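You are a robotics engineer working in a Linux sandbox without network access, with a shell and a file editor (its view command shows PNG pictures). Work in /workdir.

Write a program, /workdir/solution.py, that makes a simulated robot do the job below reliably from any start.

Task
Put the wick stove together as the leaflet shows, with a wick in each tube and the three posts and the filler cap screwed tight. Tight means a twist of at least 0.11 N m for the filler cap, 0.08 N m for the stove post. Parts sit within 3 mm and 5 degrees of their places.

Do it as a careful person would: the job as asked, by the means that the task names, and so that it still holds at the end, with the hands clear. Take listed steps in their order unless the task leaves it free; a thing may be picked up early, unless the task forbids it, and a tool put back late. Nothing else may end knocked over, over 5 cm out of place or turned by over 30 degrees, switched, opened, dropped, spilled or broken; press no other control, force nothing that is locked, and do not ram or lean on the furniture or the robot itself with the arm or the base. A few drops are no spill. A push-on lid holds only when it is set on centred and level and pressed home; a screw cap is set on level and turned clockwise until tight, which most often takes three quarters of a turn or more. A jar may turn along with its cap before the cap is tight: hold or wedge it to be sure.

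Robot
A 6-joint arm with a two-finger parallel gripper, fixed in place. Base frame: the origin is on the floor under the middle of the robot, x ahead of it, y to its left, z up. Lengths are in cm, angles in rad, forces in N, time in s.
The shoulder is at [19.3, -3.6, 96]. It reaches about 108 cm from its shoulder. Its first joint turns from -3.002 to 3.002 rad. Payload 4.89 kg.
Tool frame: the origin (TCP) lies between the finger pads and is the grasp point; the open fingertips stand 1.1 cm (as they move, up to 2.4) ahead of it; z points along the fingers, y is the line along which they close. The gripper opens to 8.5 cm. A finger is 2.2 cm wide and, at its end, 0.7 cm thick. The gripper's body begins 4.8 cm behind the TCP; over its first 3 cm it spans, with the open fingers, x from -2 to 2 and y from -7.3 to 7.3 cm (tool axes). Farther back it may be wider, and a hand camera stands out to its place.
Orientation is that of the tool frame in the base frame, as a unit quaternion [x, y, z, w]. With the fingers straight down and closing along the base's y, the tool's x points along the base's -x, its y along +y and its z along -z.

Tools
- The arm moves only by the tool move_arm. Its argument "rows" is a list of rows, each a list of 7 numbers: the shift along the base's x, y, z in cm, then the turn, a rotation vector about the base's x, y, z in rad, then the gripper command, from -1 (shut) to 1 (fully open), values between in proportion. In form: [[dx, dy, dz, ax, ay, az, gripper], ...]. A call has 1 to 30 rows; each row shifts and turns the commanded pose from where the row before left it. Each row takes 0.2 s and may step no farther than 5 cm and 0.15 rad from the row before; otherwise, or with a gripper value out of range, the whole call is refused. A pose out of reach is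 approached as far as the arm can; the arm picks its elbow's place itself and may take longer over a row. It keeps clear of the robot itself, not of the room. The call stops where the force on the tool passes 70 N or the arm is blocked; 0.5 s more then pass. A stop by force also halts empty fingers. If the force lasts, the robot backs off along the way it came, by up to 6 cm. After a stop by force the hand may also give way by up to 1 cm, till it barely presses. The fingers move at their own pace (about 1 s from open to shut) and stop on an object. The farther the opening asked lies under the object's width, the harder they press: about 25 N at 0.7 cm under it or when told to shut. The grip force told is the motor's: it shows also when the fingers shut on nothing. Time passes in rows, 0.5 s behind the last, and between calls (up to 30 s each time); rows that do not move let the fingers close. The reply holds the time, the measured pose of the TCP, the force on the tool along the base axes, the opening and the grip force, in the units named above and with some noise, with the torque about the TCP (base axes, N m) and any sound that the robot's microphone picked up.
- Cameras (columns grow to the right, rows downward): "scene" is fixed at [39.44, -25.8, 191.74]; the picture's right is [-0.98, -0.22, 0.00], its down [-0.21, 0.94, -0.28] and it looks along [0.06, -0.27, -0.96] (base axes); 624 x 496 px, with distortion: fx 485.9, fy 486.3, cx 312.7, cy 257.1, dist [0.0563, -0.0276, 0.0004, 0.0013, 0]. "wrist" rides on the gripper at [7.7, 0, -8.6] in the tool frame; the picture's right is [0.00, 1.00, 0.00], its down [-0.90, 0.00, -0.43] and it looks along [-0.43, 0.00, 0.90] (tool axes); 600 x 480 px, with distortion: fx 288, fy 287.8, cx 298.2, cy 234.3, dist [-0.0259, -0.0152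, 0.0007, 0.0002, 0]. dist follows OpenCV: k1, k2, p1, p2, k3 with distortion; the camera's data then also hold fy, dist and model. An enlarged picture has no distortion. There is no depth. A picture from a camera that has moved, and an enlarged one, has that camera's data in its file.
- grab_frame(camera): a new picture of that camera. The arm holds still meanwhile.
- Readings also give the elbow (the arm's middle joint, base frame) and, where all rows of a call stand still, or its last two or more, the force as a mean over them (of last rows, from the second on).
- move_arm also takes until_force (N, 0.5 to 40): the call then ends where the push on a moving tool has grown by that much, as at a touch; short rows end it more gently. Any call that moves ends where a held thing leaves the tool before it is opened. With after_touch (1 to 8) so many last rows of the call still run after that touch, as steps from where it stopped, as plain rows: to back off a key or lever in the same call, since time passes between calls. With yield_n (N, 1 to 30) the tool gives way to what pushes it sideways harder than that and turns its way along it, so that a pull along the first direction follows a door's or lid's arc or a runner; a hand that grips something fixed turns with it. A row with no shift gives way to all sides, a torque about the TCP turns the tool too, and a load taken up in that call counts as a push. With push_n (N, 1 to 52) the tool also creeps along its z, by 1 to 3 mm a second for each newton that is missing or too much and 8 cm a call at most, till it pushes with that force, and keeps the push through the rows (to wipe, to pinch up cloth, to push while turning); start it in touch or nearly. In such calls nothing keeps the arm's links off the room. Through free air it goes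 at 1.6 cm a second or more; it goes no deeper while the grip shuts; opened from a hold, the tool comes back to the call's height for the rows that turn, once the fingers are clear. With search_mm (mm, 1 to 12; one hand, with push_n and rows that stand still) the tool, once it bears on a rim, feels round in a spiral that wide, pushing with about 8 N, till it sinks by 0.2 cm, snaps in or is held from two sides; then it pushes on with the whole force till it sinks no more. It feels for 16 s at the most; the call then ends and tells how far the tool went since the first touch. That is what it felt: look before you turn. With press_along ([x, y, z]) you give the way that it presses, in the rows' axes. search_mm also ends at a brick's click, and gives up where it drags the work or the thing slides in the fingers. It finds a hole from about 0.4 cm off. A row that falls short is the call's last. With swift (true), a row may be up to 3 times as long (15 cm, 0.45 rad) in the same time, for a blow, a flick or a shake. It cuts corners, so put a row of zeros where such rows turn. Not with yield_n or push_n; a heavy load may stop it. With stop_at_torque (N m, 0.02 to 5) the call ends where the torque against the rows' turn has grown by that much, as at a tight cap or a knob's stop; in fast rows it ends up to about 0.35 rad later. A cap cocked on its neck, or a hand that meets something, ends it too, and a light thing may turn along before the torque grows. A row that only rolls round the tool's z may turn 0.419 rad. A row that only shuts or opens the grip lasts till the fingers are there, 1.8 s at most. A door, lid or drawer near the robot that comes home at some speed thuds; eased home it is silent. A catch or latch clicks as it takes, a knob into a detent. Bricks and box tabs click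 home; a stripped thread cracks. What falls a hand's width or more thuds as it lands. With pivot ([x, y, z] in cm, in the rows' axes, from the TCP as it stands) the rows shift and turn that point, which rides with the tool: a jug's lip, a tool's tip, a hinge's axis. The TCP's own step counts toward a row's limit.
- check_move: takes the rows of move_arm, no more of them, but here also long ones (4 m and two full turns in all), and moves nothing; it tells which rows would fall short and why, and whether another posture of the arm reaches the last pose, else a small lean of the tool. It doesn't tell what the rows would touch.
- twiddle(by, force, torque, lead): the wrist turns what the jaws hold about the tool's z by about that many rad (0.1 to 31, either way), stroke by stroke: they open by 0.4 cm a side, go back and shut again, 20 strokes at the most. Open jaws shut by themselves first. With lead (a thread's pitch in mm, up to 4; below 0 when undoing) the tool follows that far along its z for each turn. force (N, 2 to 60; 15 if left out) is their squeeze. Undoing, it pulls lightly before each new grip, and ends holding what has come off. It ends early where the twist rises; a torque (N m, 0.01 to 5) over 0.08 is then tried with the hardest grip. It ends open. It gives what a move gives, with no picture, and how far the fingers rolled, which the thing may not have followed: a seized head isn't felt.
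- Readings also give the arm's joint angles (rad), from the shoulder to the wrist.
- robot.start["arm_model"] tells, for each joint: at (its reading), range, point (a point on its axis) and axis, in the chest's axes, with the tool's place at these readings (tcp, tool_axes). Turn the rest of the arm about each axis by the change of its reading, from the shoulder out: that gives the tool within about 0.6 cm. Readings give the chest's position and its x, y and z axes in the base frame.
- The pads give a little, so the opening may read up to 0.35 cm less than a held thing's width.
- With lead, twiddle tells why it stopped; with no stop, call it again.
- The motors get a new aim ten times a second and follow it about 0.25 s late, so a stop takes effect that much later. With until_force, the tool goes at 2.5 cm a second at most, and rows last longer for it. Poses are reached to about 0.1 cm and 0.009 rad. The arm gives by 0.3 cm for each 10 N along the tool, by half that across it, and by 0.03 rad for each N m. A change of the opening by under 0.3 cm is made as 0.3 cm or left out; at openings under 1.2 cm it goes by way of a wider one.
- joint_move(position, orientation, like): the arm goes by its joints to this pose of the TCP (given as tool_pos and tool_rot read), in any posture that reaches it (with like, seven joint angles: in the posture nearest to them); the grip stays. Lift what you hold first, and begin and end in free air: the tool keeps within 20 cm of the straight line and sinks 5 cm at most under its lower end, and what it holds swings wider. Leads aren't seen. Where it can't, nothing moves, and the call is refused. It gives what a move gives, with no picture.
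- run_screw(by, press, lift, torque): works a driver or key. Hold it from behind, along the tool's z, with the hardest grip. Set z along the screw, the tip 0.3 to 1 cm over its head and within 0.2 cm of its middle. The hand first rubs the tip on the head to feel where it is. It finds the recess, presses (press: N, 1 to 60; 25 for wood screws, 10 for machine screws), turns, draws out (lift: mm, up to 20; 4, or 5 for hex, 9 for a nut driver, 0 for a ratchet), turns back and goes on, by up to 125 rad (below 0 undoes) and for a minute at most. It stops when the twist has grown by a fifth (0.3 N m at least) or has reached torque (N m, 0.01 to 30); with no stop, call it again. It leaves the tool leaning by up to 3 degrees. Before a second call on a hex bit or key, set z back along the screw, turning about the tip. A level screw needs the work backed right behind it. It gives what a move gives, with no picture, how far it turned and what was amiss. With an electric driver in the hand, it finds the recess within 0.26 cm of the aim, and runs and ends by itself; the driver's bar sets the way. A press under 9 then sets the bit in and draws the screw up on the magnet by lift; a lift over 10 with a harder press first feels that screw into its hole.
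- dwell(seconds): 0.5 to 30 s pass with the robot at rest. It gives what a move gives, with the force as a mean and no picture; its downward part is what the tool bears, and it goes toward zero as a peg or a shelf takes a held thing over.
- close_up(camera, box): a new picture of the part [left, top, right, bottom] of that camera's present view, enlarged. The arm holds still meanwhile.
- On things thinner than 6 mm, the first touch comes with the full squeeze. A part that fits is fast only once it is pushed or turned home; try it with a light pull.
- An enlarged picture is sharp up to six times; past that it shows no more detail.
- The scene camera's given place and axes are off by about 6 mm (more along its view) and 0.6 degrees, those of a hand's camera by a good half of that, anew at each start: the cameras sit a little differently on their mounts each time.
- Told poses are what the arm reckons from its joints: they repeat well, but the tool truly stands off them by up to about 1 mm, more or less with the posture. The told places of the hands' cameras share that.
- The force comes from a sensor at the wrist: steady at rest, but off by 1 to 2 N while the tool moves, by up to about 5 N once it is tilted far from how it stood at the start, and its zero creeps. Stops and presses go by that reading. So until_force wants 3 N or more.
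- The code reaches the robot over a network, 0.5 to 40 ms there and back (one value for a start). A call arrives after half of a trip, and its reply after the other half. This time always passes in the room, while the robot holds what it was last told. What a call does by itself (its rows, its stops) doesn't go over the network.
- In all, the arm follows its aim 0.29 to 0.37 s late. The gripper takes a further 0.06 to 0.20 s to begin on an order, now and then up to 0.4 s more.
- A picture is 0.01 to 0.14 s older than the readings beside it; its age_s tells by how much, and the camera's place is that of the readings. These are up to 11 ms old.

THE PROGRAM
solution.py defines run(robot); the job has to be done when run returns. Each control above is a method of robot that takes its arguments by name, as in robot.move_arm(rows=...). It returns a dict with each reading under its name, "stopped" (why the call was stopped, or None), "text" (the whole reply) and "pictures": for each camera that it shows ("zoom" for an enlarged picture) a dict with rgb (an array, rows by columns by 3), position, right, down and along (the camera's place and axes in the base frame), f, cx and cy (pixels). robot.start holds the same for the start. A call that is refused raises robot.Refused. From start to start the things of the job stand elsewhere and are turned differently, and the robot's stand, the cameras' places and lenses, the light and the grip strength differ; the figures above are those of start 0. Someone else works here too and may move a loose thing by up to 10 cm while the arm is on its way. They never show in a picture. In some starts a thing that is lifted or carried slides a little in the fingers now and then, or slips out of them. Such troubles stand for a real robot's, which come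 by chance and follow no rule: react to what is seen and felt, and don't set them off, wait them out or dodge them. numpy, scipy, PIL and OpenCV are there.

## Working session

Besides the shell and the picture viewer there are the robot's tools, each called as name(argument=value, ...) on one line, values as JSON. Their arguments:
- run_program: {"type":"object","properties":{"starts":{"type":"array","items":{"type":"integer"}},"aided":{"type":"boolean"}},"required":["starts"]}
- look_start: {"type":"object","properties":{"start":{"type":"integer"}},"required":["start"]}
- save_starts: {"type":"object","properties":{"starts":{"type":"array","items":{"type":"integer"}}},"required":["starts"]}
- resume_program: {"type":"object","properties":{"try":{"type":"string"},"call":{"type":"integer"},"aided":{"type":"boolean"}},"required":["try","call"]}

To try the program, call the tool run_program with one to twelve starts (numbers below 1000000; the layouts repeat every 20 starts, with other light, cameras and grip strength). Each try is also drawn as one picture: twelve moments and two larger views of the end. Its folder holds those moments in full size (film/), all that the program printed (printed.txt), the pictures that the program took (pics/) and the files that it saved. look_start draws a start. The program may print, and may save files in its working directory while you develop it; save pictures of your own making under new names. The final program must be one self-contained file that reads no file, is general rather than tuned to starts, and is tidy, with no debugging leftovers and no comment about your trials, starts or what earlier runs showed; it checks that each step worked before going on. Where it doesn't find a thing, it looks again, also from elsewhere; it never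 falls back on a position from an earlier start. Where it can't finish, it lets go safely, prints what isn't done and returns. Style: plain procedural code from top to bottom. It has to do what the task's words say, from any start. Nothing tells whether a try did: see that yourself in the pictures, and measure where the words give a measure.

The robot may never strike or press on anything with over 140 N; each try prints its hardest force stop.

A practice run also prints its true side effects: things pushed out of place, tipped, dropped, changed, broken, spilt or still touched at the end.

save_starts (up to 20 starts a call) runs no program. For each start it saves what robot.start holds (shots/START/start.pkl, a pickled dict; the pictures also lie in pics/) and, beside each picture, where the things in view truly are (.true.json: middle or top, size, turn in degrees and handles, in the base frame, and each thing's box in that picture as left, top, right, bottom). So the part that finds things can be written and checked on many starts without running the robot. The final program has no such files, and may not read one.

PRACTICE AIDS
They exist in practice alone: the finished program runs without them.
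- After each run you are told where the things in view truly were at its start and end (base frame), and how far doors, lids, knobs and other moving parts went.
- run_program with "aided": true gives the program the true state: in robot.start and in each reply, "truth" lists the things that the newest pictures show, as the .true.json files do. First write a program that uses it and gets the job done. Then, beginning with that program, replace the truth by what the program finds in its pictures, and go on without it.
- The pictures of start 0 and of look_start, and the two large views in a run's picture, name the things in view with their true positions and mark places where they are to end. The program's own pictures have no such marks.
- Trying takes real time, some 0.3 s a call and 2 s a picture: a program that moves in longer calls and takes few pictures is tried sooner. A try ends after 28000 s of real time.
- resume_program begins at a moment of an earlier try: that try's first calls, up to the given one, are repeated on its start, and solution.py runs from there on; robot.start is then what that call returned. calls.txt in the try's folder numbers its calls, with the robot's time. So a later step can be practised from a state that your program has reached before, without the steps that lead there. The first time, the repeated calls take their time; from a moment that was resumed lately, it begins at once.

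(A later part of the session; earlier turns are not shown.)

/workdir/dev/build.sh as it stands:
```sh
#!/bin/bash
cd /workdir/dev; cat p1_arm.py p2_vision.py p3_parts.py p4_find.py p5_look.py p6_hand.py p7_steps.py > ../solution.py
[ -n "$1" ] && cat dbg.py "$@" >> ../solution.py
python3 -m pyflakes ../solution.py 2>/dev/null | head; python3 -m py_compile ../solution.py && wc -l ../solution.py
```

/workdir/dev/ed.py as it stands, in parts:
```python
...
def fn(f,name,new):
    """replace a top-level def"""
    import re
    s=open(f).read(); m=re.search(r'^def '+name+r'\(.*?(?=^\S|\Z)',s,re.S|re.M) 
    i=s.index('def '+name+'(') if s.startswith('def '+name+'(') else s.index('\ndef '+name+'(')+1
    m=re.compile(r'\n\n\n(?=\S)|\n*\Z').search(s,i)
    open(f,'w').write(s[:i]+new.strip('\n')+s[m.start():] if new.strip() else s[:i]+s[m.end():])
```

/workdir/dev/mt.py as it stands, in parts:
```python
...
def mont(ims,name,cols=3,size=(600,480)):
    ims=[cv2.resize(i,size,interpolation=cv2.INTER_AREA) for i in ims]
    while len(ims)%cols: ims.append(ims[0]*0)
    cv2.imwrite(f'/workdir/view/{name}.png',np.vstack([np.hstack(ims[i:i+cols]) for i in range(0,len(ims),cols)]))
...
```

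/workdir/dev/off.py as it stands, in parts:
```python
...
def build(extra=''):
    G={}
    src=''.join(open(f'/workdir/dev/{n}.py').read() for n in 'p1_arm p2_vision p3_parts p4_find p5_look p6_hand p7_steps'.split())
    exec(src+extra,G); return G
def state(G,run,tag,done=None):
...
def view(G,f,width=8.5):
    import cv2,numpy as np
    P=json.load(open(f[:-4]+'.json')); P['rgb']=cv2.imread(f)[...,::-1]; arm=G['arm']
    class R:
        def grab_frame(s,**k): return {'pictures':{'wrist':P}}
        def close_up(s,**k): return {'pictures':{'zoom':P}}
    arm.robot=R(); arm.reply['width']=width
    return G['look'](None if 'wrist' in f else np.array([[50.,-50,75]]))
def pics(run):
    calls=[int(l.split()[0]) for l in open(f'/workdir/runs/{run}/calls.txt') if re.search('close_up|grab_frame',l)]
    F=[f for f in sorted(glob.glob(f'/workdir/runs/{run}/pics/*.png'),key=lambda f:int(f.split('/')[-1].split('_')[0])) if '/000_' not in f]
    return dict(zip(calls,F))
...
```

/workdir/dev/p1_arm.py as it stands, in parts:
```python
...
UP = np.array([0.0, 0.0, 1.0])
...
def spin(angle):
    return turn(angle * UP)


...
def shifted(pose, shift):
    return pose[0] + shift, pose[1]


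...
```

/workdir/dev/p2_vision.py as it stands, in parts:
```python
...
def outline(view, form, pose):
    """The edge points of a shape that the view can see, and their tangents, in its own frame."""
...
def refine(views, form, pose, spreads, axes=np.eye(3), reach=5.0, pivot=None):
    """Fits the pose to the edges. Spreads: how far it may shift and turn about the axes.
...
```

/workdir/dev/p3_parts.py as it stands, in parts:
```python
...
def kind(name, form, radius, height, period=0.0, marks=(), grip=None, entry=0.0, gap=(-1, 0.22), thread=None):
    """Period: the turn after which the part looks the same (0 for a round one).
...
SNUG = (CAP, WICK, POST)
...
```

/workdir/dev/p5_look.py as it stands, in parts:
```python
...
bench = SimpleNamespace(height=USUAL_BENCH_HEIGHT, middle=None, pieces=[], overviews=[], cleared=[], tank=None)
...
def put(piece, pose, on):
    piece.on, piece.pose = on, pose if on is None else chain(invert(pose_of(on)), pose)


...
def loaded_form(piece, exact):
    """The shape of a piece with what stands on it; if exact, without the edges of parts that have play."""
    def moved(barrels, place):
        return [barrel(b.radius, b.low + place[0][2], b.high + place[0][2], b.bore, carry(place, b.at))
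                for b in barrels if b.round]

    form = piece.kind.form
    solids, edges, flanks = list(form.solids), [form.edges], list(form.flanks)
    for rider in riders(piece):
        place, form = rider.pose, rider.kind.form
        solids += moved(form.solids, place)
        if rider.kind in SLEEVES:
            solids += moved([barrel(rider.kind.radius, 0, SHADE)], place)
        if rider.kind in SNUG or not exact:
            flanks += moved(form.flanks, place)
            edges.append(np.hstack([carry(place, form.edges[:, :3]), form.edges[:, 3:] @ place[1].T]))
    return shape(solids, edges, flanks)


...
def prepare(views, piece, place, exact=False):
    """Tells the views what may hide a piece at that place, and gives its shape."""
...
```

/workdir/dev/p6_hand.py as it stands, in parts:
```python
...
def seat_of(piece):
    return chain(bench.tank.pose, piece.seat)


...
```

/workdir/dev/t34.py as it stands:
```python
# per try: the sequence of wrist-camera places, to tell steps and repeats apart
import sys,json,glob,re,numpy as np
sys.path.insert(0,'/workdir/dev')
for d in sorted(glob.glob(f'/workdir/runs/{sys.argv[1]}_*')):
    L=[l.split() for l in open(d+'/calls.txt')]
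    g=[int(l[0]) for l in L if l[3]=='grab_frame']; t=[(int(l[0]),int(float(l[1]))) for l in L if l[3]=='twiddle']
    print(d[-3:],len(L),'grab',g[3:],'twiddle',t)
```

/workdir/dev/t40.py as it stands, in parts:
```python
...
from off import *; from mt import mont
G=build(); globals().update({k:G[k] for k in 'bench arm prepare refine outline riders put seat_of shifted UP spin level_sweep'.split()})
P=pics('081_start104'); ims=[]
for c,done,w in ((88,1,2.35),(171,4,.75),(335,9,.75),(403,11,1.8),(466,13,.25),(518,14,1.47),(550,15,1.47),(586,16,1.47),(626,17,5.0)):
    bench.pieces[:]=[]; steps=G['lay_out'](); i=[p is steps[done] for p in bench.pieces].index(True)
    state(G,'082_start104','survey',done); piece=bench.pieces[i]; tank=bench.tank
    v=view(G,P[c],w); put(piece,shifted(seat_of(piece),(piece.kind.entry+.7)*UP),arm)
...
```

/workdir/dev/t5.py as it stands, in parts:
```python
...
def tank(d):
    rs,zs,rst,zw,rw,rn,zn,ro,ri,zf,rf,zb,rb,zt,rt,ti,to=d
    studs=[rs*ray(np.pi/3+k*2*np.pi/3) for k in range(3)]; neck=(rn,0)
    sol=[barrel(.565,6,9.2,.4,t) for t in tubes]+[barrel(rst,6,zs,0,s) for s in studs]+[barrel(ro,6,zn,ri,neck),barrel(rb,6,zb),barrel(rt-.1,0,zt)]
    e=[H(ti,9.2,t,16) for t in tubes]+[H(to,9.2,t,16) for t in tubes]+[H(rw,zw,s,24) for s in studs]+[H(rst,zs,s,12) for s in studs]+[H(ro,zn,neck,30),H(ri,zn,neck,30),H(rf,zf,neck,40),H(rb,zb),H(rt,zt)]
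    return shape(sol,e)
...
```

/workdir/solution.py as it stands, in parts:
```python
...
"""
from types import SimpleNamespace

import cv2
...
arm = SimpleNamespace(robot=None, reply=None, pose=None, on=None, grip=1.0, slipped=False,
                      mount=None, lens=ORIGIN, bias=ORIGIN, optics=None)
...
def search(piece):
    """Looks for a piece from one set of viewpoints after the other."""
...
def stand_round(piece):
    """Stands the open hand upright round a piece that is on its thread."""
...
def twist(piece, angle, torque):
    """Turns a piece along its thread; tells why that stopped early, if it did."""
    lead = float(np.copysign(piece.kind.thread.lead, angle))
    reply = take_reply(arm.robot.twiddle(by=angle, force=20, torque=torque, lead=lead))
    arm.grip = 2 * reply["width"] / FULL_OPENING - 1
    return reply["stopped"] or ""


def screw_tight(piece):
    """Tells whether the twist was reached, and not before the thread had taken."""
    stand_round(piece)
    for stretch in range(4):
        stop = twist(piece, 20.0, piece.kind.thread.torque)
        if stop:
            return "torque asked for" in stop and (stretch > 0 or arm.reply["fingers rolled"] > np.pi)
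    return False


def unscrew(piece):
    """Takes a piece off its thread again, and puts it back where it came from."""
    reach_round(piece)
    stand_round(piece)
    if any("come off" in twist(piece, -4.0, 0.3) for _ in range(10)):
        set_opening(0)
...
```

resume_program(try="081_start109", call=497, aided=true)

```text
start 109: the program ran to its end; ended at 1159 s after 32 calls; force stops 0; side effects: none; picture: runs/086_start109/film.png
truly, at the start (base frame, cm): stove tank middle [58.8, -58.6, 77.6], turned -132.0 degrees; burner plate middle [80.2, -46.9, 74.4], turned -128.0 degrees; stiff wick middle [73.1, -32.0, 76.3], turned -143.0 degrees; stiff wick middle [70.3, -34.2, 76.3], turned -143.0 degrees; stiff wick middle [67.4, -36.4, 76.3], turned -143.0 degrees; stiff wick middle [64.5, -38.6, 76.3], turned -143.0 degrees; stiff wick middle [75.4, -35.0, 76.3], turned -143.0 degrees; stiff wick middle [72.6, -37.2, 76.3], turned -143.0 degrees; stiff wick middle [69.7, -39.4, 76.3], turned -143.0 degrees; stiff wick middle [66.8, -41.6, 76.3], turned -143.0 degrees; narrow chimney middle [78.4, -24.4, 76.5], turned 145.0 degrees; middle chimney middle [44.3, -73.9, 77.4], turned -150.0 degrees; green jacket middle [39.4, -93.4, 78.3], turned -103.0 degrees; flame spreader middle [26.5, -83.9, 74.5], turned -132.0 degrees; pan ring middle [94.2, -33.4, 74.2], turned -41.0 degrees; filler cap middle [33.8, -61.8, 73.8], turned 39.0 degrees
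truly, at the end (base frame, cm): stove tank middle [58.8, -58.5, 77.6], turned -132.0 degrees; burner plate middle [58.9, -58.6, 82.4], turned 137.0 degrees; stiff wick middle [62.2, -56.9, 81.8], turned -101.0 degrees; narrow chimney middle [58.8, -58.5, 84.9], turned 163.0 degrees; middle chimney middle [58.8, -58.5, 85.8], turned -162.0 degrees; green jacket middle [58.9, -58.6, 86.7], turned -11.0 degrees; flame spreader middle [58.7, -58.5, 89.1], turned -146.0 degrees; pan ring middle [94.2, -33.4, 74.2], turned -41.0 degrees; filler cap middle [52.9, -53.2, 80.1], turned -4.0 degrees; stove post middle [39.3, -64.9, 80.9], turned -135.0 degrees; stove post middle [64.9, -64.0, 86.7], turned -57.0 degrees; stove post middle [51.0, -61.0, 86.7], turned 27.0 degrees; wick block middle [70.0, -36.8, 74.3], turned -143.0 degrees; post block middle [35.8, -68.4, 74.4], turned -135.0 degrees; leaflet middle [102.1, -62.7, 86.3], turned -125.0 degrees
20 0.125 982 18.291 None 7 [-25.0]
20 0.125 22 0.541 the twist at the wrist rose to the torque asked for 3 [-50.0]
20 0.125 13 0.367 the twist at the wrist rose to the torque asked for 2 [-50.0]
20 0.125 12 0.0 the twist at the wrist rose to the torque asked for 2 [-50.0]
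40 0.125 13 0.14 the twist at the wrist rose to the torque asked for 2 [-50.0]
20 0.15 52 5.079 the twist at the wrist rose to the torque asked for 7 [-57.0]
20 0.18 28 2.81 it turns too hard, or the strokes slip, at about 0.17 N m 4 [-57.0]
20 0.22 28 2.81 it turns too hard, or the strokes slip, at about 0.15 N m 4 [-57.0]
```

```bash
cd /workdir; cat > dev/t41.py <<'E'
import sys; sys.path.insert(0,'/workdir/dev')
from off import *
src=''.join(open(f'/workdir/dev/{n}.py').read() for n in 'p1_arm p2_vision p3_parts p4_find p5_look p6_hand p7_steps'.split())
a="if rider.kind in SNUG or not exact:"; assert a in src
for name,s in (('with wicks',src),('without',src.replace(a,"if rider.kind.thread or not exact:"))):
    G={}; exec(s,G); globals().update({k:G[k] for k in 'bench arm prepare refine outline riders put seat_of shifted UP spin level_sweep'.split()})
    P=pics('081_start104'); print(name)
    for c,done,w in ((142,3,.75),(171,4,.75),(199,4,.75),(226,5,.75),(253,6,.75),(279,7,.75),(306,8,.75),(335,9,.75),(363,10,5.7),(403,11,1.8),(432,12,.25),(466,13,.25)):
        bench.pieces[:]=[]; steps=G['lay_out'](); i=[p is steps[done] for p in bench.pieces].index(True)
        state(G,'082_start104','survey',done); piece=bench.pieces[i]; tank=bench.tank
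        v=view(G,P[c],w); put(piece,shifted(seat_of(piece),(piece.kind.entry+.7)*UP),arm)
        f=prepare([v],tank,tank.pose[0],True); true=refine([v],f,tank.pose,(0.1,0.1,0.02,0,0,0.02),reach=7.0)[0]; out=[]
        for an,d in ((0,0),(.08,0),(-.15,0),(.4,0),(0,.5)):
            tank.pose=(true[0]+[d,0,0],spin(an)@true[1]); form=prepare([v],tank,tank.pose[0],True); pose,q=refine([v],form,tank.pose,(0.1,0.1,0.02,0,0,0.005),reach=7.0)
            if an==d==0: n=len(outline(v,form,pose)[0]); at=G['carry'](pose,piece.seat[0])[:2]
            out.append('%.2f'%q)
        print(' ',c,piece.kind.name[:6],n,*out,at.round(2))
E
python3 dev/t41.py
```

```text
with wicks
  142 wick 149 0.58 0.20 0.24 0.18 0.16 [ 52.69 -57.49]
  171 wick 131 0.50 0.36 0.31 0.17 0.26 [ 54.75 -59.38]
  199 wick 133 0.53 0.27 0.27 0.18 0.29 [ 54.78 -59.4 ]
  226 wick 153 0.82 0.26 0.25 0.17 0.21 [ 57.57 -59.28]
  253 wick 172 0.84 0.28 0.30 0.14 0.31 [ 59.5  -57.22]
  279 wick 156 0.80 0.24 0.25 0.22 0.22 [ 59.39 -54.41]
  306 wick 89 0.73 0.23 0.29 0.13 0.31 [ 57.38 -52.47]
  335 wick 219 0.67 0.40 0.25 0.22 0.31 [ 54.55 -52.57]
  363 narrow 502 0.84 0.42 0.25 0.20 0.28 [ 56.06 -55.93]
  403 flame  509 0.85 0.30 0.27 0.20 0.26 [ 56.08 -55.98]
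  432 middle 129 0.81 0.16 0.19 0.29 0.47 [ 56.06 -55.91]
  466 green  110 0.87 0.18 0.14 0.28 0.39 [ 56.07 -55.93]
without
  142 wick 102 0.73 0.26 0.26 0.19 0.21 [ 52.69 -57.47]
  171 wick 76 0.67 0.29 0.34 0.16 0.25 [ 54.74 -59.4 ]
  199 wick 76 0.70 0.22 0.29 0.15 0.26 [ 54.77 -59.39]
  226 wick 98 0.84 0.27 0.25 0.21 0.22 [ 57.61 -59.3 ]
  253 wick 117 0.86 0.30 0.24 0.20 0.24 [ 59.5  -57.22]
  279 wick 101 0.89 0.27 0.25 0.21 0.30 [ 59.4  -54.39]
  306 wick 89 0.73 0.23 0.28 0.15 0.32 [ 57.38 -52.47]
  335 wick 168 0.77 0.42 0.25 0.17 0.26 [ 54.55 -52.57]
  363 narrow 296 0.89 0.37 0.20 0.21 0.30 [ 56.05 -55.93]
  403 flame  295 0.92 0.26 0.23 0.18 0.28 [ 56.07 -55.97]
  432 middle 117 0.85 0.17 0.19 0.29 0.47 [ 56.06 -55.91]
  466 green  110 0.87 0.18 0.14 0.28 0.39 [ 56.07 -55.93]
```

```bash
cd /workdir && python3 - <<'E'
import glob
def sub(a,b):
    hit=[f for f in glob.glob('/workdir/dev/p[1-7]_*.py') if a in open(f).read()]; assert len(hit)==1,(a,hit)
    s=open(hit[0]).read(); assert s.count(a)==1; open(hit[0],'w').write(s.replace(a,b))
sub("if rider.kind in SNUG or not exact:","if rider.kind.thread or not exact:")
sub("from types import SimpleNamespace\n","import re\nfrom types import SimpleNamespace\n")
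sub('''    """Tells whether the twist was reached, and not before the thread had taken."""
    stand_round(piece)
    for stretch in range(4):
        stop = twist(piece, 20.0, piece.kind.thread.torque)
        if stop:
            return "torque asked for" in stop and (stretch > 0 or arm.reply["fingers rolled"] > np.pi)
    return False
''','''    """Tells whether the twist was reached, and not before the thread had taken.

    Where the fingers slip first, four fifths of the twist asked for are still more than tight.
    """
    torque = piece.kind.thread.torque
    stand_round(piece)
    for stretch in range(6):
        stop = twist(piece, 20.0, torque)
        if stop:
            slip = re.search(r"slip, at about ([\\d.]+) N m", stop)
            tight = float(slip[1]) >= 0.8 * torque if slip else "torque asked for" in stop
            return tight and (stretch > 0 or arm.reply["fingers rolled"] > np.pi)
    return False
''')
E
dev/build.sh; awk 'length>115' solution.py | wc -l; diff <(cat bak/079/p[1-7]_*.py) solution.py; python3 -c "
import re
print(re.search(r'slip, at about ([\d.]+) N m','it turns too hard, or the strokes slip, at about 0.17 N m')[1])"; mkdir -p bak/087 && cp dev/p[1-7]_*.py bak/087/
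```

```text
1577 ../solution.py
0
4a5
> import re
269c270
<     solids = [brick((-3.2, -4.0, -14), (3.2, 4.0, -6.5))]
---
>     solids = [brick((-3.2, -4.0, -14), (3.2, 4.0, -6.5)), brick((-2.0, -2.5, -9.0), (2.0, 2.5, -5.4))]
723c724
<         if rider.kind in SNUG or not exact:
---
>         if rider.kind.thread or not exact:
1468c1469,1473
<     """Tells whether the twist was reached, and not before the thread had taken."""
---
>     """Tells whether the twist was reached, and not before the thread had taken.
> 
>     Where the fingers slip first, four fifths of the twist asked for are still more than tight.
>     """
>     torque = piece.kind.thread.torque
1470,1471c1475,1476
<     for stretch in range(4):
<         stop = twist(piece, 20.0, piece.kind.thread.torque)
---
>     for stretch in range(6):
>         stop = twist(piece, 20.0, torque)
1473c1478,1480
<             return "torque asked for" in stop and (stretch > 0 or arm.reply["fingers rolled"] > np.pi)
---
>             slip = re.search(r"slip, at about ([\d.]+) N m", stop)
>             tight = float(slip[1]) >= 0.8 * torque if slip else "torque asked for" in stop
>             return tight and (stretch > 0 or arm.reply["fingers rolled"] > np.pi)
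0.17
```

run_program(starts=[116,117,118,119,120,121,122,123,124,125,127,129])

```text
start 116: the program ran to its end; ended at 1140 s after 560 calls; force stops 0; side effects: none; picture: runs/087_start116/film.png
truly, at the start (base frame, cm): stove tank middle [53.0, -54.3, 77.6], turned -136.0 degrees; burner plate middle [71.3, -43.8, 74.4], turned -148.0 degrees; stiff wick middle [64.7, -28.2, 76.3], turned -136.0 degrees; stiff wick middle [62.2, -30.7, 76.3], turned -136.0 degrees; stiff wick middle [59.6, -33.2, 76.3], turned -136.0 degrees; stiff wick middle [57.0, -35.7, 76.3], turned -136.0 degrees; stiff wick middle [67.4, -30.9, 76.3], turned -136.0 degrees; stiff wick middle [64.8, -33.4, 76.3], turned -136.0 degrees; stiff wick middle [62.2, -35.9, 76.3], turned -136.0 degrees; stiff wick middle [59.6, -38.4, 76.3], turned -136.0 degrees; narrow chimney middle [70.0, -15.6, 76.5], turned 20.0 degrees; middle chimney middle [40.8, -66.2, 77.4], turned -131.0 degrees; green jacket middle [38.5, -83.8, 78.3], turned -119.0 degrees; flame spreader middle [19.2, -84.8, 74.5], turned 77.0 degrees; pan ring middle [83.5, -26.6, 74.2], turned -124.0 degrees; filler cap middle [21.3, -59.1, 73.8], turned 71.0 degrees
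truly, at the end (base frame, cm): stove tank middle [52.9, -54.3, 77.6], turned -136.0 degrees; burner plate middle [52.9, -54.3, 82.4], turned 179.0 degrees; stiff wick middle [51.6, -50.8, 81.8], turned 134.0 degrees; stiff wick middle [56.3, -55.8, 81.8], turned -122.0 degrees; stiff wick middle [49.6, -52.8, 81.8], turned -106.0 degrees; narrow chimney middle [53.0, -54.3, 84.9], turned -82.0 degrees; middle chimney middle [52.9, -54.2, 85.8], turned -102.0 degrees; green jacket middle [52.9, -54.2, 86.7], turned -45.0 degrees; flame spreader middle [52.9, -54.2, 89.1], turned 60.0 degrees; pan ring middle [52.9, -54.2, 94.1], turned -137.0 degrees; filler cap middle [47.4, -48.5, 80.1], turned -4.0 degrees; stove post middle [55.2, -46.4, 86.7], turned -129.0 degrees; stove post middle [58.6, -60.2, 86.7], turned 99.0 degrees; stove post middle [45.0, -56.2, 86.7], turned 20.0 degrees

start 117: the program ran to its end; ended at 1175 s after 560 calls; force stops 0; side effects: none; picture: runs/087_start117/film.png
truly, at the start (base frame, cm): stove tank middle [46.1, -57.1, 77.6], turned -132.0 degrees; burner plate middle [68.1, -44.5, 74.4], turned -125.0 degrees; stiff wick middle [60.9, -31.3, 76.3], turned -138.0 degrees; stiff wick middle [58.3, -33.7, 76.3], turned -138.0 degrees; stiff wick middle [55.6, -36.1, 76.3], turned -138.0 degrees; stiff wick middle [52.9, -38.6, 76.3], turned -138.0 degrees; stiff wick middle [63.5, -34.1, 76.3], turned -138.0 degrees; stiff wick middle [60.8, -36.5, 76.3], turned -138.0 degrees; stiff wick middle [58.1, -39.0, 76.3], turned -138.0 degrees; stiff wick middle [55.5, -41.4, 76.3], turned -138.0 degrees; narrow chimney middle [63.2, -20.3, 76.5], turned 160.0 degrees; middle chimney middle [52.6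, -79.8, 77.4], turned -89.0 degrees; green jacket middle [30.5, -94.9, 78.3], turned 131.0 degrees; flame spreader middle [16.4, -81.4, 74.5], turned -107.0 degrees; pan ring middle [84.6, -30.8, 74.2], turned -140.0 degrees; filler cap middle [54.4, -28.5, 73.8], turned 81.0 degrees
truly, at the end (base frame, cm): stove tank middle [46.1, -57.1, 77.6], turned -132.0 degrees; burner plate middle [46.2, -57.2, 82.4], turned 93.0 degrees; stiff wick middle [44.5, -53.7, 81.8], turned -176.0 degrees; stiff wick middle [47.7, -60.4, 81.8], turned 170.0 degrees; narrow chimney middle [46.1, -57.2, 84.9], turned 163.0 degrees; middle chimney middle [46.2, -57.1, 85.8], turned -146.0 degrees; green jacket middle [46.1, -57.2, 86.7], turned -137.0 degrees; flame spreader middle [46.1, -57.2, 89.1], turned -137.0 degrees; pan ring middle [46.1, -57.1, 94.1], turned -131.0 degrees; filler cap middle [40.1, -51.8, 80.1], turned 22.0 degrees; stove post middle [47.7, -49.0, 86.7], turned -165.0 degrees; stove post middle [52.2, -62.5, 86.7], turned 38.0 degrees; stove post middle [38.3, -59.7, 86.7], turned -30.0 degrees

start 118: the program ran to its end; ended at 1175 s after 569 calls; force stops 0; side effects: none; picture: runs/087_start118/film.png
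truly, at the start (base frame, cm): stove tank middle [57.9, -58.6, 77.6], turned -132.0 degrees; burner plate middle [82.8, -52.3, 74.4], turned -137.0 degrees; stiff wick middle [67.9, -30.7, 76.3], turned -126.0 degrees; stiff wick middle [65.8, -33.6, 76.3], turned -126.0 degrees; stiff wick middle [63.7, -36.5, 76.3], turned -126.0 degrees; stiff wick middle [61.6, -39.5, 76.3], turned -126.0 degrees; stiff wick middle [71.0, -32.9, 76.3], turned -126.0 degrees; stiff wick middle [68.9, -35.8, 76.3], turned -126.0 degrees; stiff wick middle [66.8, -38.8, 76.3], turned -126.0 degrees; stiff wick middle [64.7, -41.7, 76.3], turned -126.0 degrees; narrow chimney middle [73.8, -24.8, 76.5], turned 67.0 degrees; middle chimney middle [46.4, -81.2, 77.4], turned -33.0 degrees; green jacket middle [33.4, -95.4, 78.3], turned -169.0 degrees; flame spreader middle [15.7, -84.5, 74.5], turned -157.0 degrees; pan ring middle [92.3, -30.8, 74.2], turned -135.0 degrees; filler cap middle [33.3, -63.0, 73.8], turned 96.0 degrees
truly, at the end (base frame, cm): stove tank middle [57.9, -58.5, 77.6], turned -133.0 degrees; burner plate middle [58.0, -58.5, 82.4], turned 91.0 degrees; stiff wick middle [56.4, -55.2, 81.8], turned -58.0 degrees; stiff wick middle [59.5, -61.9, 81.8], turned 168.0 degrees; narrow chimney middle [57.9, -58.4, 84.9], turned -22.0 degrees; middle chimney middle [57.9, -58.5, 85.8], turned -107.0 degrees; green jacket middle [57.9, -58.6, 86.7], turned 177.0 degrees; flame spreader middle [57.9, -58.4, 89.1], turned -143.0 degrees; pan ring middle [57.9, -58.5, 94.1], turned -133.0 degrees; filler cap middle [52.1, -53.1, 80.1], turned 71.0 degrees; stove post middle [59.8, -50.6, 86.7], turned -162.0 degrees; stove post middle [63.9, -64.1, 86.7],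 turned -70.0 degrees; stove post middle [50.1, -60.9, 86.7], turned -13.0 degrees

start 119: the program ran to its end; ended at 1170 s after 563 calls; force stops 0; side effects: none; picture: runs/087_start119/film.png
truly, at the start (base frame, cm): stove tank middle [55.7, -46.5, 77.6], turned -117.0 degrees; burner plate middle [71.7, -30.0, 74.4], turned -130.0 degrees; stiff wick middle [65.2, -13.9, 76.3], turned -140.0 degrees; stiff wick middle [62.4, -16.2, 76.3], turned -140.0 degrees; stiff wick middle [59.6, -18.5, 76.3], turned -140.0 degrees; stiff wick middle [56.8, -20.8, 76.3], turned -140.0 degrees; stiff wick middle [67.6, -16.8, 76.3], turned -140.0 degrees; stiff wick middle [64.8, -19.1, 76.3], turned -140.0 degrees; stiff wick middle [62.0, -21.4, 76.3], turned -140.0 degrees; stiff wick middle [59.3, -23.7, 76.3], turned -140.0 degrees; narrow chimney middle [75.7, -8.2, 76.5], turned -21.0 degrees; middle chimney middle [39.5, -62.5, 77.4], turned -39.0 degrees; green jacket middle [43.0, -80.7, 78.3], turned -136.0 degrees; flame spreader middle [19.4, -65.1, 74.5], turned 119.0 degrees; pan ring middle [88.7, -20.9, 74.2], turned -115.0 degrees; filler cap middle [28.9, -47.2, 73.8], turned -135.0 degrees
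truly, at the end (base frame, cm): stove tank middle [55.6, -46.3, 77.6], turned -117.0 degrees; burner plate middle [55.6, -46.5, 82.4], turned -116.0 degrees; stiff wick middle [53.3, -43.5, 81.8], turned -177.0 degrees; stiff wick middle [59.4, -46.6, 81.8], turned -162.0 degrees; stiff wick middle [51.9, -46.1, 81.8], turned 93.0 degrees; narrow chimney middle [55.5, -46.4, 84.9], turned -93.0 degrees; middle chimney middle [55.6, -46.3, 85.8], turned 41.0 degrees; green jacket middle [55.6, -46.4, 86.7], turned -89.0 degrees; flame spreader middle [55.5, -46.3, 89.1], turned 138.0 degrees; pan ring middle [55.6, -46.3, 94.1], turned -117.0 degrees; filler cap middle [48.5, -42.7, 80.1], turned -126.0 degrees; stove post middle [55.2, -38.2, 86.7], turned -85.0 degrees; stove post middle [62.9, -50.0, 86.7], turned 174.0 degrees; stove post middle [48.8, -50.8, 86.7], turned -4.0 degrees

start 120: the program ran to its end; ended at 1138 s after 563 calls; force stops 0; side effects: none; picture: runs/087_start120/film.png
truly, at the start (base frame, cm): stove tank middle [46.3, -61.0, 77.6], turned -133.0 degrees; burner plate middle [60.8, -46.9, 74.4], turned -138.0 degrees; stiff wick middle [56.3, -29.4, 76.3], turned -142.0 degrees; stiff wick middle [53.4, -31.6, 76.3], turned -142.0 degrees; stiff wick middle [50.6, -33.8, 76.3], turned -142.0 degrees; stiff wick middle [47.7, -36.0, 76.3], turned -142.0 degrees; stiff wick middle [58.6, -32.4, 76.3], turned -142.0 degrees; stiff wick middle [55.8, -34.6, 76.3], turned -142.0 degrees; stiff wick middle [52.9, -36.8, 76.3], turned -142.0 degrees; stiff wick middle [50.1, -39.0, 76.3], turned -142.0 degrees; narrow chimney middle [64.5, -25.6, 76.5], turned -162.0 degrees; middle chimney middle [31.8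, -73.2, 77.4], turned -134.0 degrees; green jacket middle [29.6, -96.9, 78.3], turned -94.0 degrees; flame spreader middle [8.0, -85.4, 74.5], turned -5.0 degrees; pan ring middle [78.1, -38.5, 74.2], turned -115.0 degrees; filler cap middle [54.2, -84.0, 73.8], turned -68.0 degrees
truly, at the end (base frame, cm): stove tank middle [46.3, -60.9, 77.6], turned -134.0 degrees; burner plate middle [46.3, -61.0, 82.4], turned -44.0 degrees; stiff wick middle [49.7, -59.4, 81.8], turned -150.0 degrees; stiff wick middle [49.7, -62.2, 81.8], turned -164.0 degrees; stiff wick middle [42.9, -59.6, 81.8], turned 121.0 degrees; narrow chimney middle [46.3, -61.0, 84.9], turned -176.0 degrees; middle chimney middle [46.3, -61.0, 85.8], turned -73.0 degrees; green jacket middle [46.2, -61.0, 86.7], turned -4.0 degrees; flame spreader middle [46.3, -60.8, 89.1], turned -19.0 degrees; pan ring middle [46.3, -60.9, 94.1], turned -134.0 degrees; filler cap middle [40.5, -55.4, 80.1], turned -120.0 degrees; stove post middle [48.2, -53.0, 86.7], turned -115.0 degrees; stove post middle [52.2, -66.6, 86.7], turned 155.0 degrees; stove post middle [38.4, -63.3, 86.7], turned -11.0 degrees

start 121: the program ran to its end; ended at 1203 s after 582 calls; force stops 0; side effects: none; picture: runs/087_start121/film.png
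truly, at the start (base frame, cm): stove tank middle [58.4, -54.0, 77.6], turned -136.0 degrees; burner plate middle [76.8, -42.1, 74.4], turned -136.0 degrees; stiff wick middle [69.4, -26.6, 76.3], turned -132.0 degrees; stiff wick middle [67.0, -29.3, 76.3], turned -132.0 degrees; stiff wick middle [64.6, -32.0, 76.3], turned -132.0 degrees; stiff wick middle [62.1, -34.6, 76.3], turned -132.0 degrees; stiff wick middle [72.2, -29.2, 76.3], turned -132.0 degrees; stiff wick middle [69.8, -31.8, 76.3], turned -132.0 degrees; stiff wick middle [67.4, -34.5, 76.3], turned -132.0 degrees; stiff wick middle [65.0, -37.2, 76.3], turned -132.0 degrees; narrow chimney middle [77.5, -18.1, 76.5], turned 171.0 degrees; middle chimney middle [48.9, -71.6, 77.4], turned -141.0 degrees; green jacket middle [71.0, -81.5, 78.3], turned 85.0 degrees; flame spreader middle [26.6, -76.0, 74.5], turned -77.0 degrees; pan ring middle [93.0, -30.3, 74.2], turned -119.0 degrees; filler cap middle [34.3, -55.9, 73.8], turned 76.0 degrees
truly, at the end (base frame, cm): stove tank middle [58.3, -53.9, 77.6], turned -136.0 degrees; burner plate middle [58.5, -54.0, 82.4], turned 0.0 degrees; stiff wick middle [56.9, -50.5, 81.8], turned -105.0 degrees; stiff wick middle [61.8, -52.6, 81.8], turned 29.0 degrees; stiff wick middle [61.8, -55.4, 81.8], turned -136.0 degrees; stiff wick middle [55.0, -52.5, 81.8], turned -105.0 degrees; narrow chimney middle [58.4, -53.9, 84.9], turned 67.0 degrees; middle chimney middle [58.4, -53.9, 85.8], turned -51.0 degrees; green jacket middle [58.3, -53.9, 86.7], turned 25.0 degrees; flame spreader middle [58.3, -53.9, 89.1], turned -106.0 degrees; pan ring middle [58.4, -53.8, 94.1], turned 105.0 degrees; filler cap middle [52.7, -48.2, 80.1], turned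 -8.0 degrees; stove post middle [60.5, -46.0, 86.7], turned 170.0 degrees; stove post middle [64.1, -59.8, 86.7], turned -160.0 degrees; stove post middle [50.4, -56.0, 86.7], turned -106.0 degrees

start 122: the program ran to its end; ended at 1128 s after 551 calls; force stops 0; side effects: none; picture: runs/087_start122/film.png
truly, at the start (base frame, cm): stove tank middle [57.3, -50.7, 77.6], turned -141.0 degrees; burner plate middle [78.7, -43.6, 74.4], turned -142.0 degrees; stiff wick middle [67.2, -20.4, 76.3], turned -133.0 degrees; stiff wick middle [64.7, -23.0, 76.3], turned -133.0 degrees; stiff wick middle [62.3, -25.6, 76.3], turned -133.0 degrees; stiff wick middle [59.8, -28.3, 76.3], turned -133.0 degrees; stiff wick middle [70.0, -23.0, 76.3], turned -133.0 degrees; stiff wick middle [67.5, -25.6, 76.3], turned -133.0 degrees; stiff wick middle [65.0, -28.2, 76.3], turned -133.0 degrees; stiff wick middle [62.6, -30.9, 76.3], turned -133.0 degrees; narrow chimney middle [80.5, -10.7, 76.5], turned -70.0 degrees; middle chimney middle [47.4, -66.0, 77.4], turned -132.0 degrees; green jacket middle [43.2, -79.6, 78.3], turned 44.0 degrees; flame spreader middle [25.0, -78.7, 74.5], turned -124.0 degrees; pan ring middle [88.7, -27.9, 74.2], turned -115.0 degrees; filler cap middle [36.9, -44.4, 73.8], turned -64.0 degrees
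truly, at the end (base frame, cm): stove tank middle [57.3, -50.7, 77.6], turned -141.0 degrees; burner plate middle [57.3, -50.6, 82.4], turned -96.0 degrees; stiff wick middle [56.3, -47.2, 81.8], turned -126.0 degrees; stiff wick middle [60.9, -49.6, 81.8], turned -126.0 degrees; stiff wick middle [60.6, -52.4, 81.8], turned -171.0 degrees; stiff wick middle [54.1, -48.9, 81.8], turned 174.0 degrees; narrow chimney middle [57.4, -50.6, 84.9], turned 134.0 degrees; middle chimney middle [57.3, -50.5, 85.8], turned -153.0 degrees; green jacket middle [57.3, -50.6, 86.7], turned 112.0 degrees; flame spreader middle [57.3, -50.6, 89.1], turned -26.0 degrees; pan ring middle [57.3, -50.6, 94.1], turned -141.0 degrees; filler cap middle [52.3, -44.5, 80.1], turned 39.0 degrees; stove post middle [60.2, -43.0, 86.7], turned -150.0 degrees; stove post middle [62.5, -57.1, 86.7], turned 75.0 degrees; stove post middle [49.2, -52.0, 86.7], turned -32.0 degrees

start 123: the program ran to its end; ended at 1141 s after 555 calls; force stops 0; side effects: none; picture: runs/087_start123/film.png
truly, at the start (base frame, cm): stove tank middle [45.8, -55.2, 77.6], turned -141.0 degrees; burner plate middle [67.6, -47.2, 74.4], turned -125.0 degrees; stiff wick middle [59.1, -29.2, 76.3], turned -132.0 degrees; stiff wick middle [56.7, -31.9, 76.3], turned -132.0 degrees; stiff wick middle [54.3, -34.5, 76.3], turned -132.0 degrees; stiff wick middle [51.8, -37.2, 76.3], turned -132.0 degrees; stiff wick middle [61.9, -31.8, 76.3], turned -132.0 degrees; stiff wick middle [59.5, -34.4, 76.3], turned -132.0 degrees; stiff wick middle [57.1, -37.1, 76.3], turned -132.0 degrees; stiff wick middle [54.6, -39.8, 76.3], turned -132.0 degrees; narrow chimney middle [65.0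, -24.0, 76.5], turned -43.0 degrees; middle chimney middle [57.7, -78.9, 77.4], turned -117.0 degrees; green jacket middle [19.4, -84.5, 78.3], turned 14.0 degrees; flame spreader middle [6.8, -77.1, 74.5], turned -63.0 degrees; pan ring middle [82.1, -33.4, 74.2], turned -125.0 degrees; filler cap middle [35.3, -71.5, 73.8], turned -18.0 degrees
truly, at the end (base frame, cm): stove tank middle [45.7, -55.1, 77.6], turned -141.0 degrees; burner plate middle [45.8, -55.1, 82.4], turned 173.0 degrees; stiff wick middle [49.0, -56.8, 81.8], turned -142.0 degrees; stiff wick middle [42.4, -53.4, 81.8], turned -96.0 degrees; narrow chimney middle [45.8, -55.2, 84.9], turned -139.0 degrees; middle chimney middle [45.7, -55.1, 85.8], turned -33.0 degrees; green jacket middle [45.8, -55.1, 86.7], turned 23.0 degrees; flame spreader middle [45.8, -55.2, 89.1], turned -84.0 degrees; pan ring middle [45.6, -55.1, 94.1], turned -142.0 degrees; filler cap middle [40.7, -48.9, 80.1], turned -46.0 degrees; stove post middle [48.7, -47.5, 86.7], turned 117.0 degrees; stove post middle [50.8, -61.5, 86.7], turned 59.0 degrees; stove post middle [37.6, -56.4, 86.7], turned -60.0 degrees

start 124: the program ran to its end; ended at 1160 s after 561 calls; force stops 0; side effects: none; picture: runs/087_start124/film.png
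truly, at the start (base frame, cm): stove tank middle [56.0, -55.8, 77.6], turned -133.0 degrees; burner plate middle [73.8, -45.3, 74.4], turned -120.0 degrees; stiff wick middle [67.0, -25.5, 76.3], turned -139.0 degrees; stiff wick middle [64.3, -27.8, 76.3], turned -139.0 degrees; stiff wick middle [61.6, -30.2, 76.3], turned -139.0 degrees; stiff wick middle [58.9, -32.6, 76.3], turned -139.0 degrees; stiff wick middle [69.5, -28.3, 76.3], turned -139.0 degrees; stiff wick middle [66.8, -30.7, 76.3], turned -139.0 degrees; stiff wick middle [64.1, -33.1, 76.3], turned -139.0 degrees; stiff wick middle [61.4, -35.4, 76.3], turned -139.0 degrees; narrow chimney middle [76.5, -23.7, 76.5], turned 43.0 degrees; middle chimney middle [45.4, -72.5, 77.4], turned -134.0 degrees; green jacket middle [36.2, -90.9, 78.3], turned 168.0 degrees; flame spreader middle [24.1, -77.1, 74.5], turned 74.0 degrees; pan ring middle [91.0, -33.5, 74.2], turned -122.0 degrees; filler cap middle [34.2, -55.1, 73.8], turned 3.0 degrees
truly, at the end (base frame, cm): stove tank middle [56.0, -55.7, 77.6], turned -133.0 degrees; burner plate middle [55.9, -55.8, 82.4], turned -179.0 degrees; stiff wick middle [54.5, -52.4, 81.8], turned -133.0 degrees; stiff wick middle [59.4, -57.0, 81.8], turned -163.0 degrees; stiff wick middle [54.6, -59.2, 81.8], turned 151.0 degrees; stiff wick middle [52.5, -54.4, 81.8], turned -103.0 degrees; narrow chimney middle [55.9, -55.7, 84.9], turned -31.0 degrees; middle chimney middle [55.8, -55.7, 85.8], turned -162.0 degrees; green jacket middle [55.8, -55.7, 86.7], turned 110.0 degrees; flame spreader middle [55.8, -55.7, 89.1], turned -165.0 degrees; pan ring middle [56.0, -55.7, 94.1], turned 107.0 degrees; filler cap middle [50.1, -50.3, 80.1],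 turned -4.0 degrees; stove post middle [57.8, -47.8, 86.7], turned 98.0 degrees; stove post middle [61.9, -61.4, 86.7], turned 171.0 degrees; stove post middle [48.1, -58.1, 86.7], turned 55.0 degrees

start 125: the program ran to its end; ended at 1190 s after 569 calls; force stops 0; side effects: none; picture: runs/087_start125/film.png
truly, at the start (base frame, cm): stove tank middle [50.9, -57.1, 77.6], turned -134.0 degrees; burner plate middle [69.7, -50.0, 74.4], turned -136.0 degrees; stiff wick middle [58.6, -26.4, 76.3], turned -126.0 degrees; stiff wick middle [56.5, -29.3, 76.3], turned -126.0 degrees; stiff wick middle [54.4, -32.2, 76.3], turned -126.0 degrees; stiff wick middle [52.3, -35.1, 76.3], turned -126.0 degrees; stiff wick middle [61.7, -28.6, 76.3], turned -126.0 degrees; stiff wick middle [59.6, -31.5, 76.3], turned -126.0 degrees; stiff wick middle [57.5, -34.4, 76.3], turned -126.0 degrees; stiff wick middle [55.3, -37.4, 76.3], turned -126.0 degrees; narrow chimney middle [69.1, -19.4, 76.5], turned 102.0 degrees; middle chimney middle [37.5, -70.7, 77.4], turned -135.0 degrees; green jacket middle [44.0, -84.4, 78.3], turned -26.0 degrees; flame spreader middle [17.2, -79.3, 74.5], turned -108.0 degrees; pan ring middle [81.9, -31.7, 74.2], turned -126.0 degrees; filler cap middle [7.8, -75.8, 73.8], turned -36.0 degrees
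truly, at the end (base frame, cm): stove tank middle [50.9, -57.1, 77.6], turned -134.0 degrees; burner plate middle [50.9, -57.0, 82.4], turned -178.0 degrees; stiff wick middle [49.5, -53.8, 81.8], turned -120.0 degrees; stiff wick middle [54.3, -55.6, 81.8], turned 15.0 degrees; stiff wick middle [52.4, -60.5, 81.8], turned 166.0 degrees; narrow chimney middle [51.0, -57.0, 84.9], turned 0.0 degrees; middle chimney middle [50.9, -56.9, 85.8], turned -59.0 degrees; green jacket middle [50.9, -57.0, 86.7], turned 81.0 degrees; flame spreader middle [51.0, -56.9, 89.1], turned -151.0 degrees; pan ring middle [50.9, -57.1, 94.1], turned -134.0 degrees; filler cap middle [45.2, -51.5, 80.1], turned -19.0 degrees; stove post middle [52.9, -49.1, 86.7], turned -117.0 degrees; stove post middle [56.8, -62.8, 86.7], turned 157.0 degrees; stove post middle [43.0, -59.4, 86.7], turned -5.0 degrees

start 127: the program ran to its end; ended at 1177 s after 578 calls; force stops 0; side effects: none; picture: runs/087_start127/film.png
truly, at the start (base frame, cm): stove tank middle [59.9, -54.4, 77.6], turned -137.0 degrees; burner plate middle [80.8, -46.0, 74.4], turned -125.0 degrees; stiff wick middle [71.0, -22.9, 76.3], turned -137.0 degrees; stiff wick middle [68.3, -25.3, 76.3], turned -137.0 degrees; stiff wick middle [65.7, -27.8, 76.3], turned -137.0 degrees; stiff wick middle [63.1, -30.2, 76.3], turned -137.0 degrees; stiff wick middle [73.6, -25.7, 76.3], turned -137.0 degrees; stiff wick middle [70.9, -28.1, 76.3], turned -137.0 degrees; stiff wick middle [68.3, -30.6, 76.3], turned -137.0 degrees; stiff wick middle [65.6, -33.0, 76.3], turned -137.0 degrees; narrow chimney middle [79.7, -13.4, 76.5], turned 50.0 degrees; middle chimney middle [49.8,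 -72.5, 77.4], turned -107.0 degrees; green jacket middle [36.0, -82.8, 78.3], turned -50.0 degrees; flame spreader middle [22.3, -76.3, 74.5], turned 117.0 degrees; pan ring middle [94.6, -28.0, 74.2], turned -28.0 degrees; filler cap middle [70.5, -71.8, 73.8], turned -58.0 degrees
truly, at the end (base frame, cm): stove tank middle [59.9, -54.3, 77.6], turned -138.0 degrees; burner plate middle [60.0, -54.3, 82.4], turned -93.0 degrees; stiff wick middle [58.6, -50.9, 81.8], turned 162.0 degrees; stiff wick middle [61.1, -57.8, 81.8], turned 179.0 degrees; stiff wick middle [58.3, -57.7, 81.8], turned -153.0 degrees; narrow chimney middle [60.0, -54.4, 84.9], turned -59.0 degrees; middle chimney middle [59.9, -54.3, 85.8], turned 174.0 degrees; green jacket middle [60.0, -54.4, 86.7], turned -37.0 degrees; flame spreader middle [59.9, -54.4, 89.1], turned 128.0 degrees; pan ring middle [59.9, -54.2, 94.1], turned -17.0 degrees; filler cap middle [54.5, -48.4, 80.1], turned -98.0 degrees; stove post middle [62.4, -46.5, 86.7], turned -88.0 degrees; stove post middle [65.4, -60.4, 86.7], turned -45.0 degrees; stove post middle [51.9, -56.1, 86.7], turned -62.0 degrees

start 129: the program ran to its end; ended at 1122 s after 553 calls; force stops 0; side effects: none; picture: runs/087_start129/film.png
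truly, at the start (base frame, cm): stove tank middle [58.8, -58.6, 77.6], turned -132.0 degrees; burner plate middle [80.2, -46.9, 74.4], turned -128.0 degrees; stiff wick middle [73.1, -32.0, 76.3], turned -143.0 degrees; stiff wick middle [70.3, -34.2, 76.3], turned -143.0 degrees; stiff wick middle [67.4, -36.4, 76.3], turned -143.0 degrees; stiff wick middle [64.5, -38.6, 76.3], turned -143.0 degrees; stiff wick middle [75.4, -35.0, 76.3], turned -143.0 degrees; stiff wick middle [72.6, -37.2, 76.3], turned -143.0 degrees; stiff wick middle [69.7, -39.4, 76.3], turned -143.0 degrees; stiff wick middle [66.8, -41.6, 76.3], turned -143.0 degrees; narrow chimney middle [78.4, -24.4, 76.5], turned 145.0 degrees; middle chimney middle [44.3, -73.9, 77.4], turned -150.0 degrees; green jacket middle [39.4, -93.4, 78.3], turned -103.0 degrees; flame spreader middle [26.5, -83.9, 74.5], turned -132.0 degrees; pan ring middle [94.2, -33.4, 74.2], turned -41.0 degrees; filler cap middle [33.8, -61.8, 73.8], turned 39.0 degrees
truly, at the end (base frame, cm): stove tank middle [58.8, -58.6, 77.6], turned -133.0 degrees; burner plate middle [58.9, -58.6, 82.4], turned 137.0 degrees; stiff wick middle [57.3, -55.2, 81.8], turned -133.0 degrees; stiff wick middle [62.3, -59.9, 81.8], turned -119.0 degrees; stiff wick middle [55.4, -57.3, 81.8], turned -88.0 degrees; narrow chimney middle [58.8, -58.7, 84.9], turned 163.0 degrees; middle chimney middle [58.8, -58.5, 85.8], turned -163.0 degrees; green jacket middle [58.8, -58.6, 86.7], turned -11.0 degrees; flame spreader middle [58.8, -58.7, 89.1], turned -145.0 degrees; pan ring middle [58.8, -58.6, 94.1], turned -134.0 degrees; filler cap middle [53.0, -53.1, 80.1], turned 27.0 degrees; stove post middle [60.7, -50.6, 86.7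], turned 115.0 degrees; stove post middle [64.8, -64.2, 86.7], turned -55.0 degrees; stove post middle [50.9, -60.9, 86.7], turned -36.0 degrees; wick block middle [70.0, -36.8, 74.3], turned -143.0 degrees
```

```bash
cd /workdir; cmp solution.py runs/087_start129/solution.py && echo "solution.py is the tested file"; cat runs/087_*/printed.txt | wc -c; python3 dev/t34.py 087; cat > dev/t42.py <<'E'
import sys; sys.path.insert(0,'/workdir/dev')
from off import *; from mt import mont; import cv2
ims=[]
for d in sorted(glob.glob(f'/workdir/runs/{sys.argv[1]}_*')):
    P=pics(d.split('/')[-1]); C=list(P); pos={c:np.array(json.load(open(P[c][:-4]+'.json'))['position']) for c in C}
    tw=[int(l.split()[0]) for l in open(d+'/calls.txt') if 'twiddle' in l]
    # pictures at the stove come in pairs of calls; the others are at the pick-up place
    pair=lambda c:c+1 in P or c-1 in P
    groups=[]; 
    for c in C:
        if c<42: continue
        at=pair(c) or (groups and groups[-1][0] and np.linalg.norm((pos[c]-pos[groups[-1][1][-1]])[:2])<7)
        if groups and groups[-1][0]==bool(at): groups[-1][1].append(c)
        else: groups.append((bool(at),[c]))
    print(d[-3:],' '.join(('S%d'%len(g) if a else '[%d:%d]'%(g[0],len(g))) for a,g in groups))
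    S=[g for a,g in groups if a and len(g)>=6]; c=S[9][-2]
    im=cv2.resize(cv2.imread(P[c]),(600,480)); cv2.putText(im,f'{d[-3:]}:{c}',(5,35),0,1.1,(0,255,255),3); ims.append(im)
mont(ims,'a',4,(500,400))
E
python3 dev/t42.py 087
```

```text
solution.py is the tested file
0
116 560 grab [] twiddle [(63, 169), (461, 833), (493, 953), (527, 1063), (528, 1087)]
117 560 grab [] twiddle [(68, 175), (461, 852), (494, 964), (495, 989), (527, 1100), (528, 1123)]
118 569 grab [348] twiddle [(61, 165), (469, 855), (470, 867), (501, 973), (502, 993), (534, 1102), (535, 1124)]
119 563 grab [] twiddle [(65, 172), (454, 843), (494, 957), (495, 982), (527, 1090), (528, 1114)]
120 563 grab [] twiddle [(62, 163), (463, 821), (496, 926), (497, 958), (528, 1065), (529, 1087)]
121 582 grab [361, 363, 365] twiddle [(67, 175), (479, 884), (514, 1005), (546, 1115), (547, 1150)]
122 551 grab [] twiddle [(61, 154), (450, 819), (485, 941), (518, 1051), (519, 1075)]
123 555 grab [] twiddle [(65, 172), (458, 837), (490, 955), (520, 1062), (521, 1085)]
124 561 grab [] twiddle [(75, 178), (467, 848), (496, 955), (497, 976), (527, 1083), (528, 1107)]
125 569 grab [] twiddle [(68, 177), (469, 850), (504, 958), (505, 992), (534, 1096), (535, 1137)]
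127 578 grab [] twiddle [(64, 169), (476, 856), (511, 966), (512, 987), (545, 1094), (546, 1126)]
129 553 grab [] twiddle [(64, 166), (453, 820), (485, 935), (517, 1044), (518, 1068)]
116 [46:1] S7 [71:2] S7 [98:2] S7 [127:2] S7 [155:2] S7 [184:2] S7 [210:2] S7 [237:2] S7 [263:2] S7 [291:2] S7 [317:2] S7 [345:2] S7 [372:2] S7 [403:2] S7 [437:2] S7 [469:2] S7 [501:2] S7 [536:2] S7
117 [44:2] S7 [76:2] S7 [105:2] S7 [134:2] S7 [160:2] S7 [188:2] S7 [214:2] S7 [240:2] S7 [268:2] S7 [295:2] S7 [323:2] S7 [349:2] S7 [375:2] S7 [406:2] S7 [439:2] S7 [469:2] S7 [503:2] S7 [536:2] S7
118 [44:1] S7 [69:2] S7 [96:2] S7 [123:2] S7 [150:2] S7 [177:2] S7 [203:2] S7 [230:2] S7 [256:2] S7 [283:2] S7 [312:2] S7 [338:1] S3 [353:2] S7 [382:2] S7 [416:2] S7 [447:2] S7 [478:2] S7 [510:2] S7 [543:2] S7
119 [44:2] S7 [73:2] S7 [99:2] S7 [127:2] S7 [153:2] S7 [182:2] S7 [208:2] S7 [235:2] S7 [262:2] S7 [289:2] S7 [316:2] S7 [342:2] S7 [368:2] S7 [399:2] S7 [433:2] S7 [462:2] S9 [503:2] S7 [536:2] S7
120 [43:1] S7 [70:2] S7 [98:2] S7 [125:2] S7 [153:2] S7 [181:2] S7 [208:2] S7 [234:2] S7 [263:2] S7 [289:2] S7 [316:2] S7 [344:2] S7 [372:2] S7 [405:2] S7 [439:2] S7 [471:2] S7 [505:2] S7 [537:2] S7
121 [42:2] S7 [75:2] S7 [101:2] S7 [130:2] S7 [157:2] S7 [184:2] S7 [213:2] S7 [240:2] S7 [268:2] S7 [294:2] S7 [322:2] S7 [349:8] S7 [396:2] S7 [427:2] S7 [458:2] S7 [487:2] S7 [522:2] S7 [555:2] S7
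122 [42:1] S7 [69:2] S7 [96:2] S7 [125:2] S7 [151:2] S7 [177:2] S7 [206:2] S7 [235:2] S7 [261:2] S7 [287:2] S7 [313:2] S7 [339:2] S16 [397:2] S7 [428:2] S7 [458:2] S7 [493:2] S7 [527:2] S7
123 [46:1] S7 [73:2] S7 [99:2] S7 [128:2] S7 [154:2] S7 [183:2] S7 [209:2] S7 [235:2] S7 [261:2] S7 [290:2] S7 [316:2] S7 [345:2] S7 [372:2] S7 [403:2] S7 [434:2] S7 [466:2] S7 [498:2] S7 [529:2] S7
124 [43:2] S9 [83:2] S7 [110:2] S7 [137:2] S7 [163:2] S7 [189:2] S7 [215:2] S7 [241:2] S7 [267:2] S7 [294:2] S7 [323:2] S7 [350:2] S16 [410:2] S7 [443:2] S7 [475:2] S7 [505:2] S7 [536:2] S7
125 [44:2] S7 [76:2] S7 [102:2] S7 [128:2] S7 [154:2] S7 [183:2] S7 [209:2] S7 [238:2] S7 [265:2] S7 [294:2] S7 [323:2] S7 [352:2] S7 [378:2] S7 [412:2] S7 [443:2] S7 [477:2] S7 [513:2] S7 [543:2] S7
127 [48:1] S7 [72:2] S7 [98:2] S7 [127:2] S7 [156:2] S7 [184:2] S7 [211:2] S7 [237:2] S7 [264:2] S7 [293:2] S7 [322:2] S9 [351:2] S7 [377:2] S7 [411:2] S7 [445:2] S9 [484:2] S7 [520:2] S7 [554:2] S7
129 [46:1] S7 [72:2] S7 [99:2] S7 [125:2] S7 [152:2] S7 [178:2] S7 [204:2] S7 [230:2] S7 [259:2] S7 [285:2] S7 [312:2] S7 [341:2] S7 [367:2] S7 [398:2] S7 [431:2] S7 [461:2] S7 [493:2] S7 [526:2] S7
```

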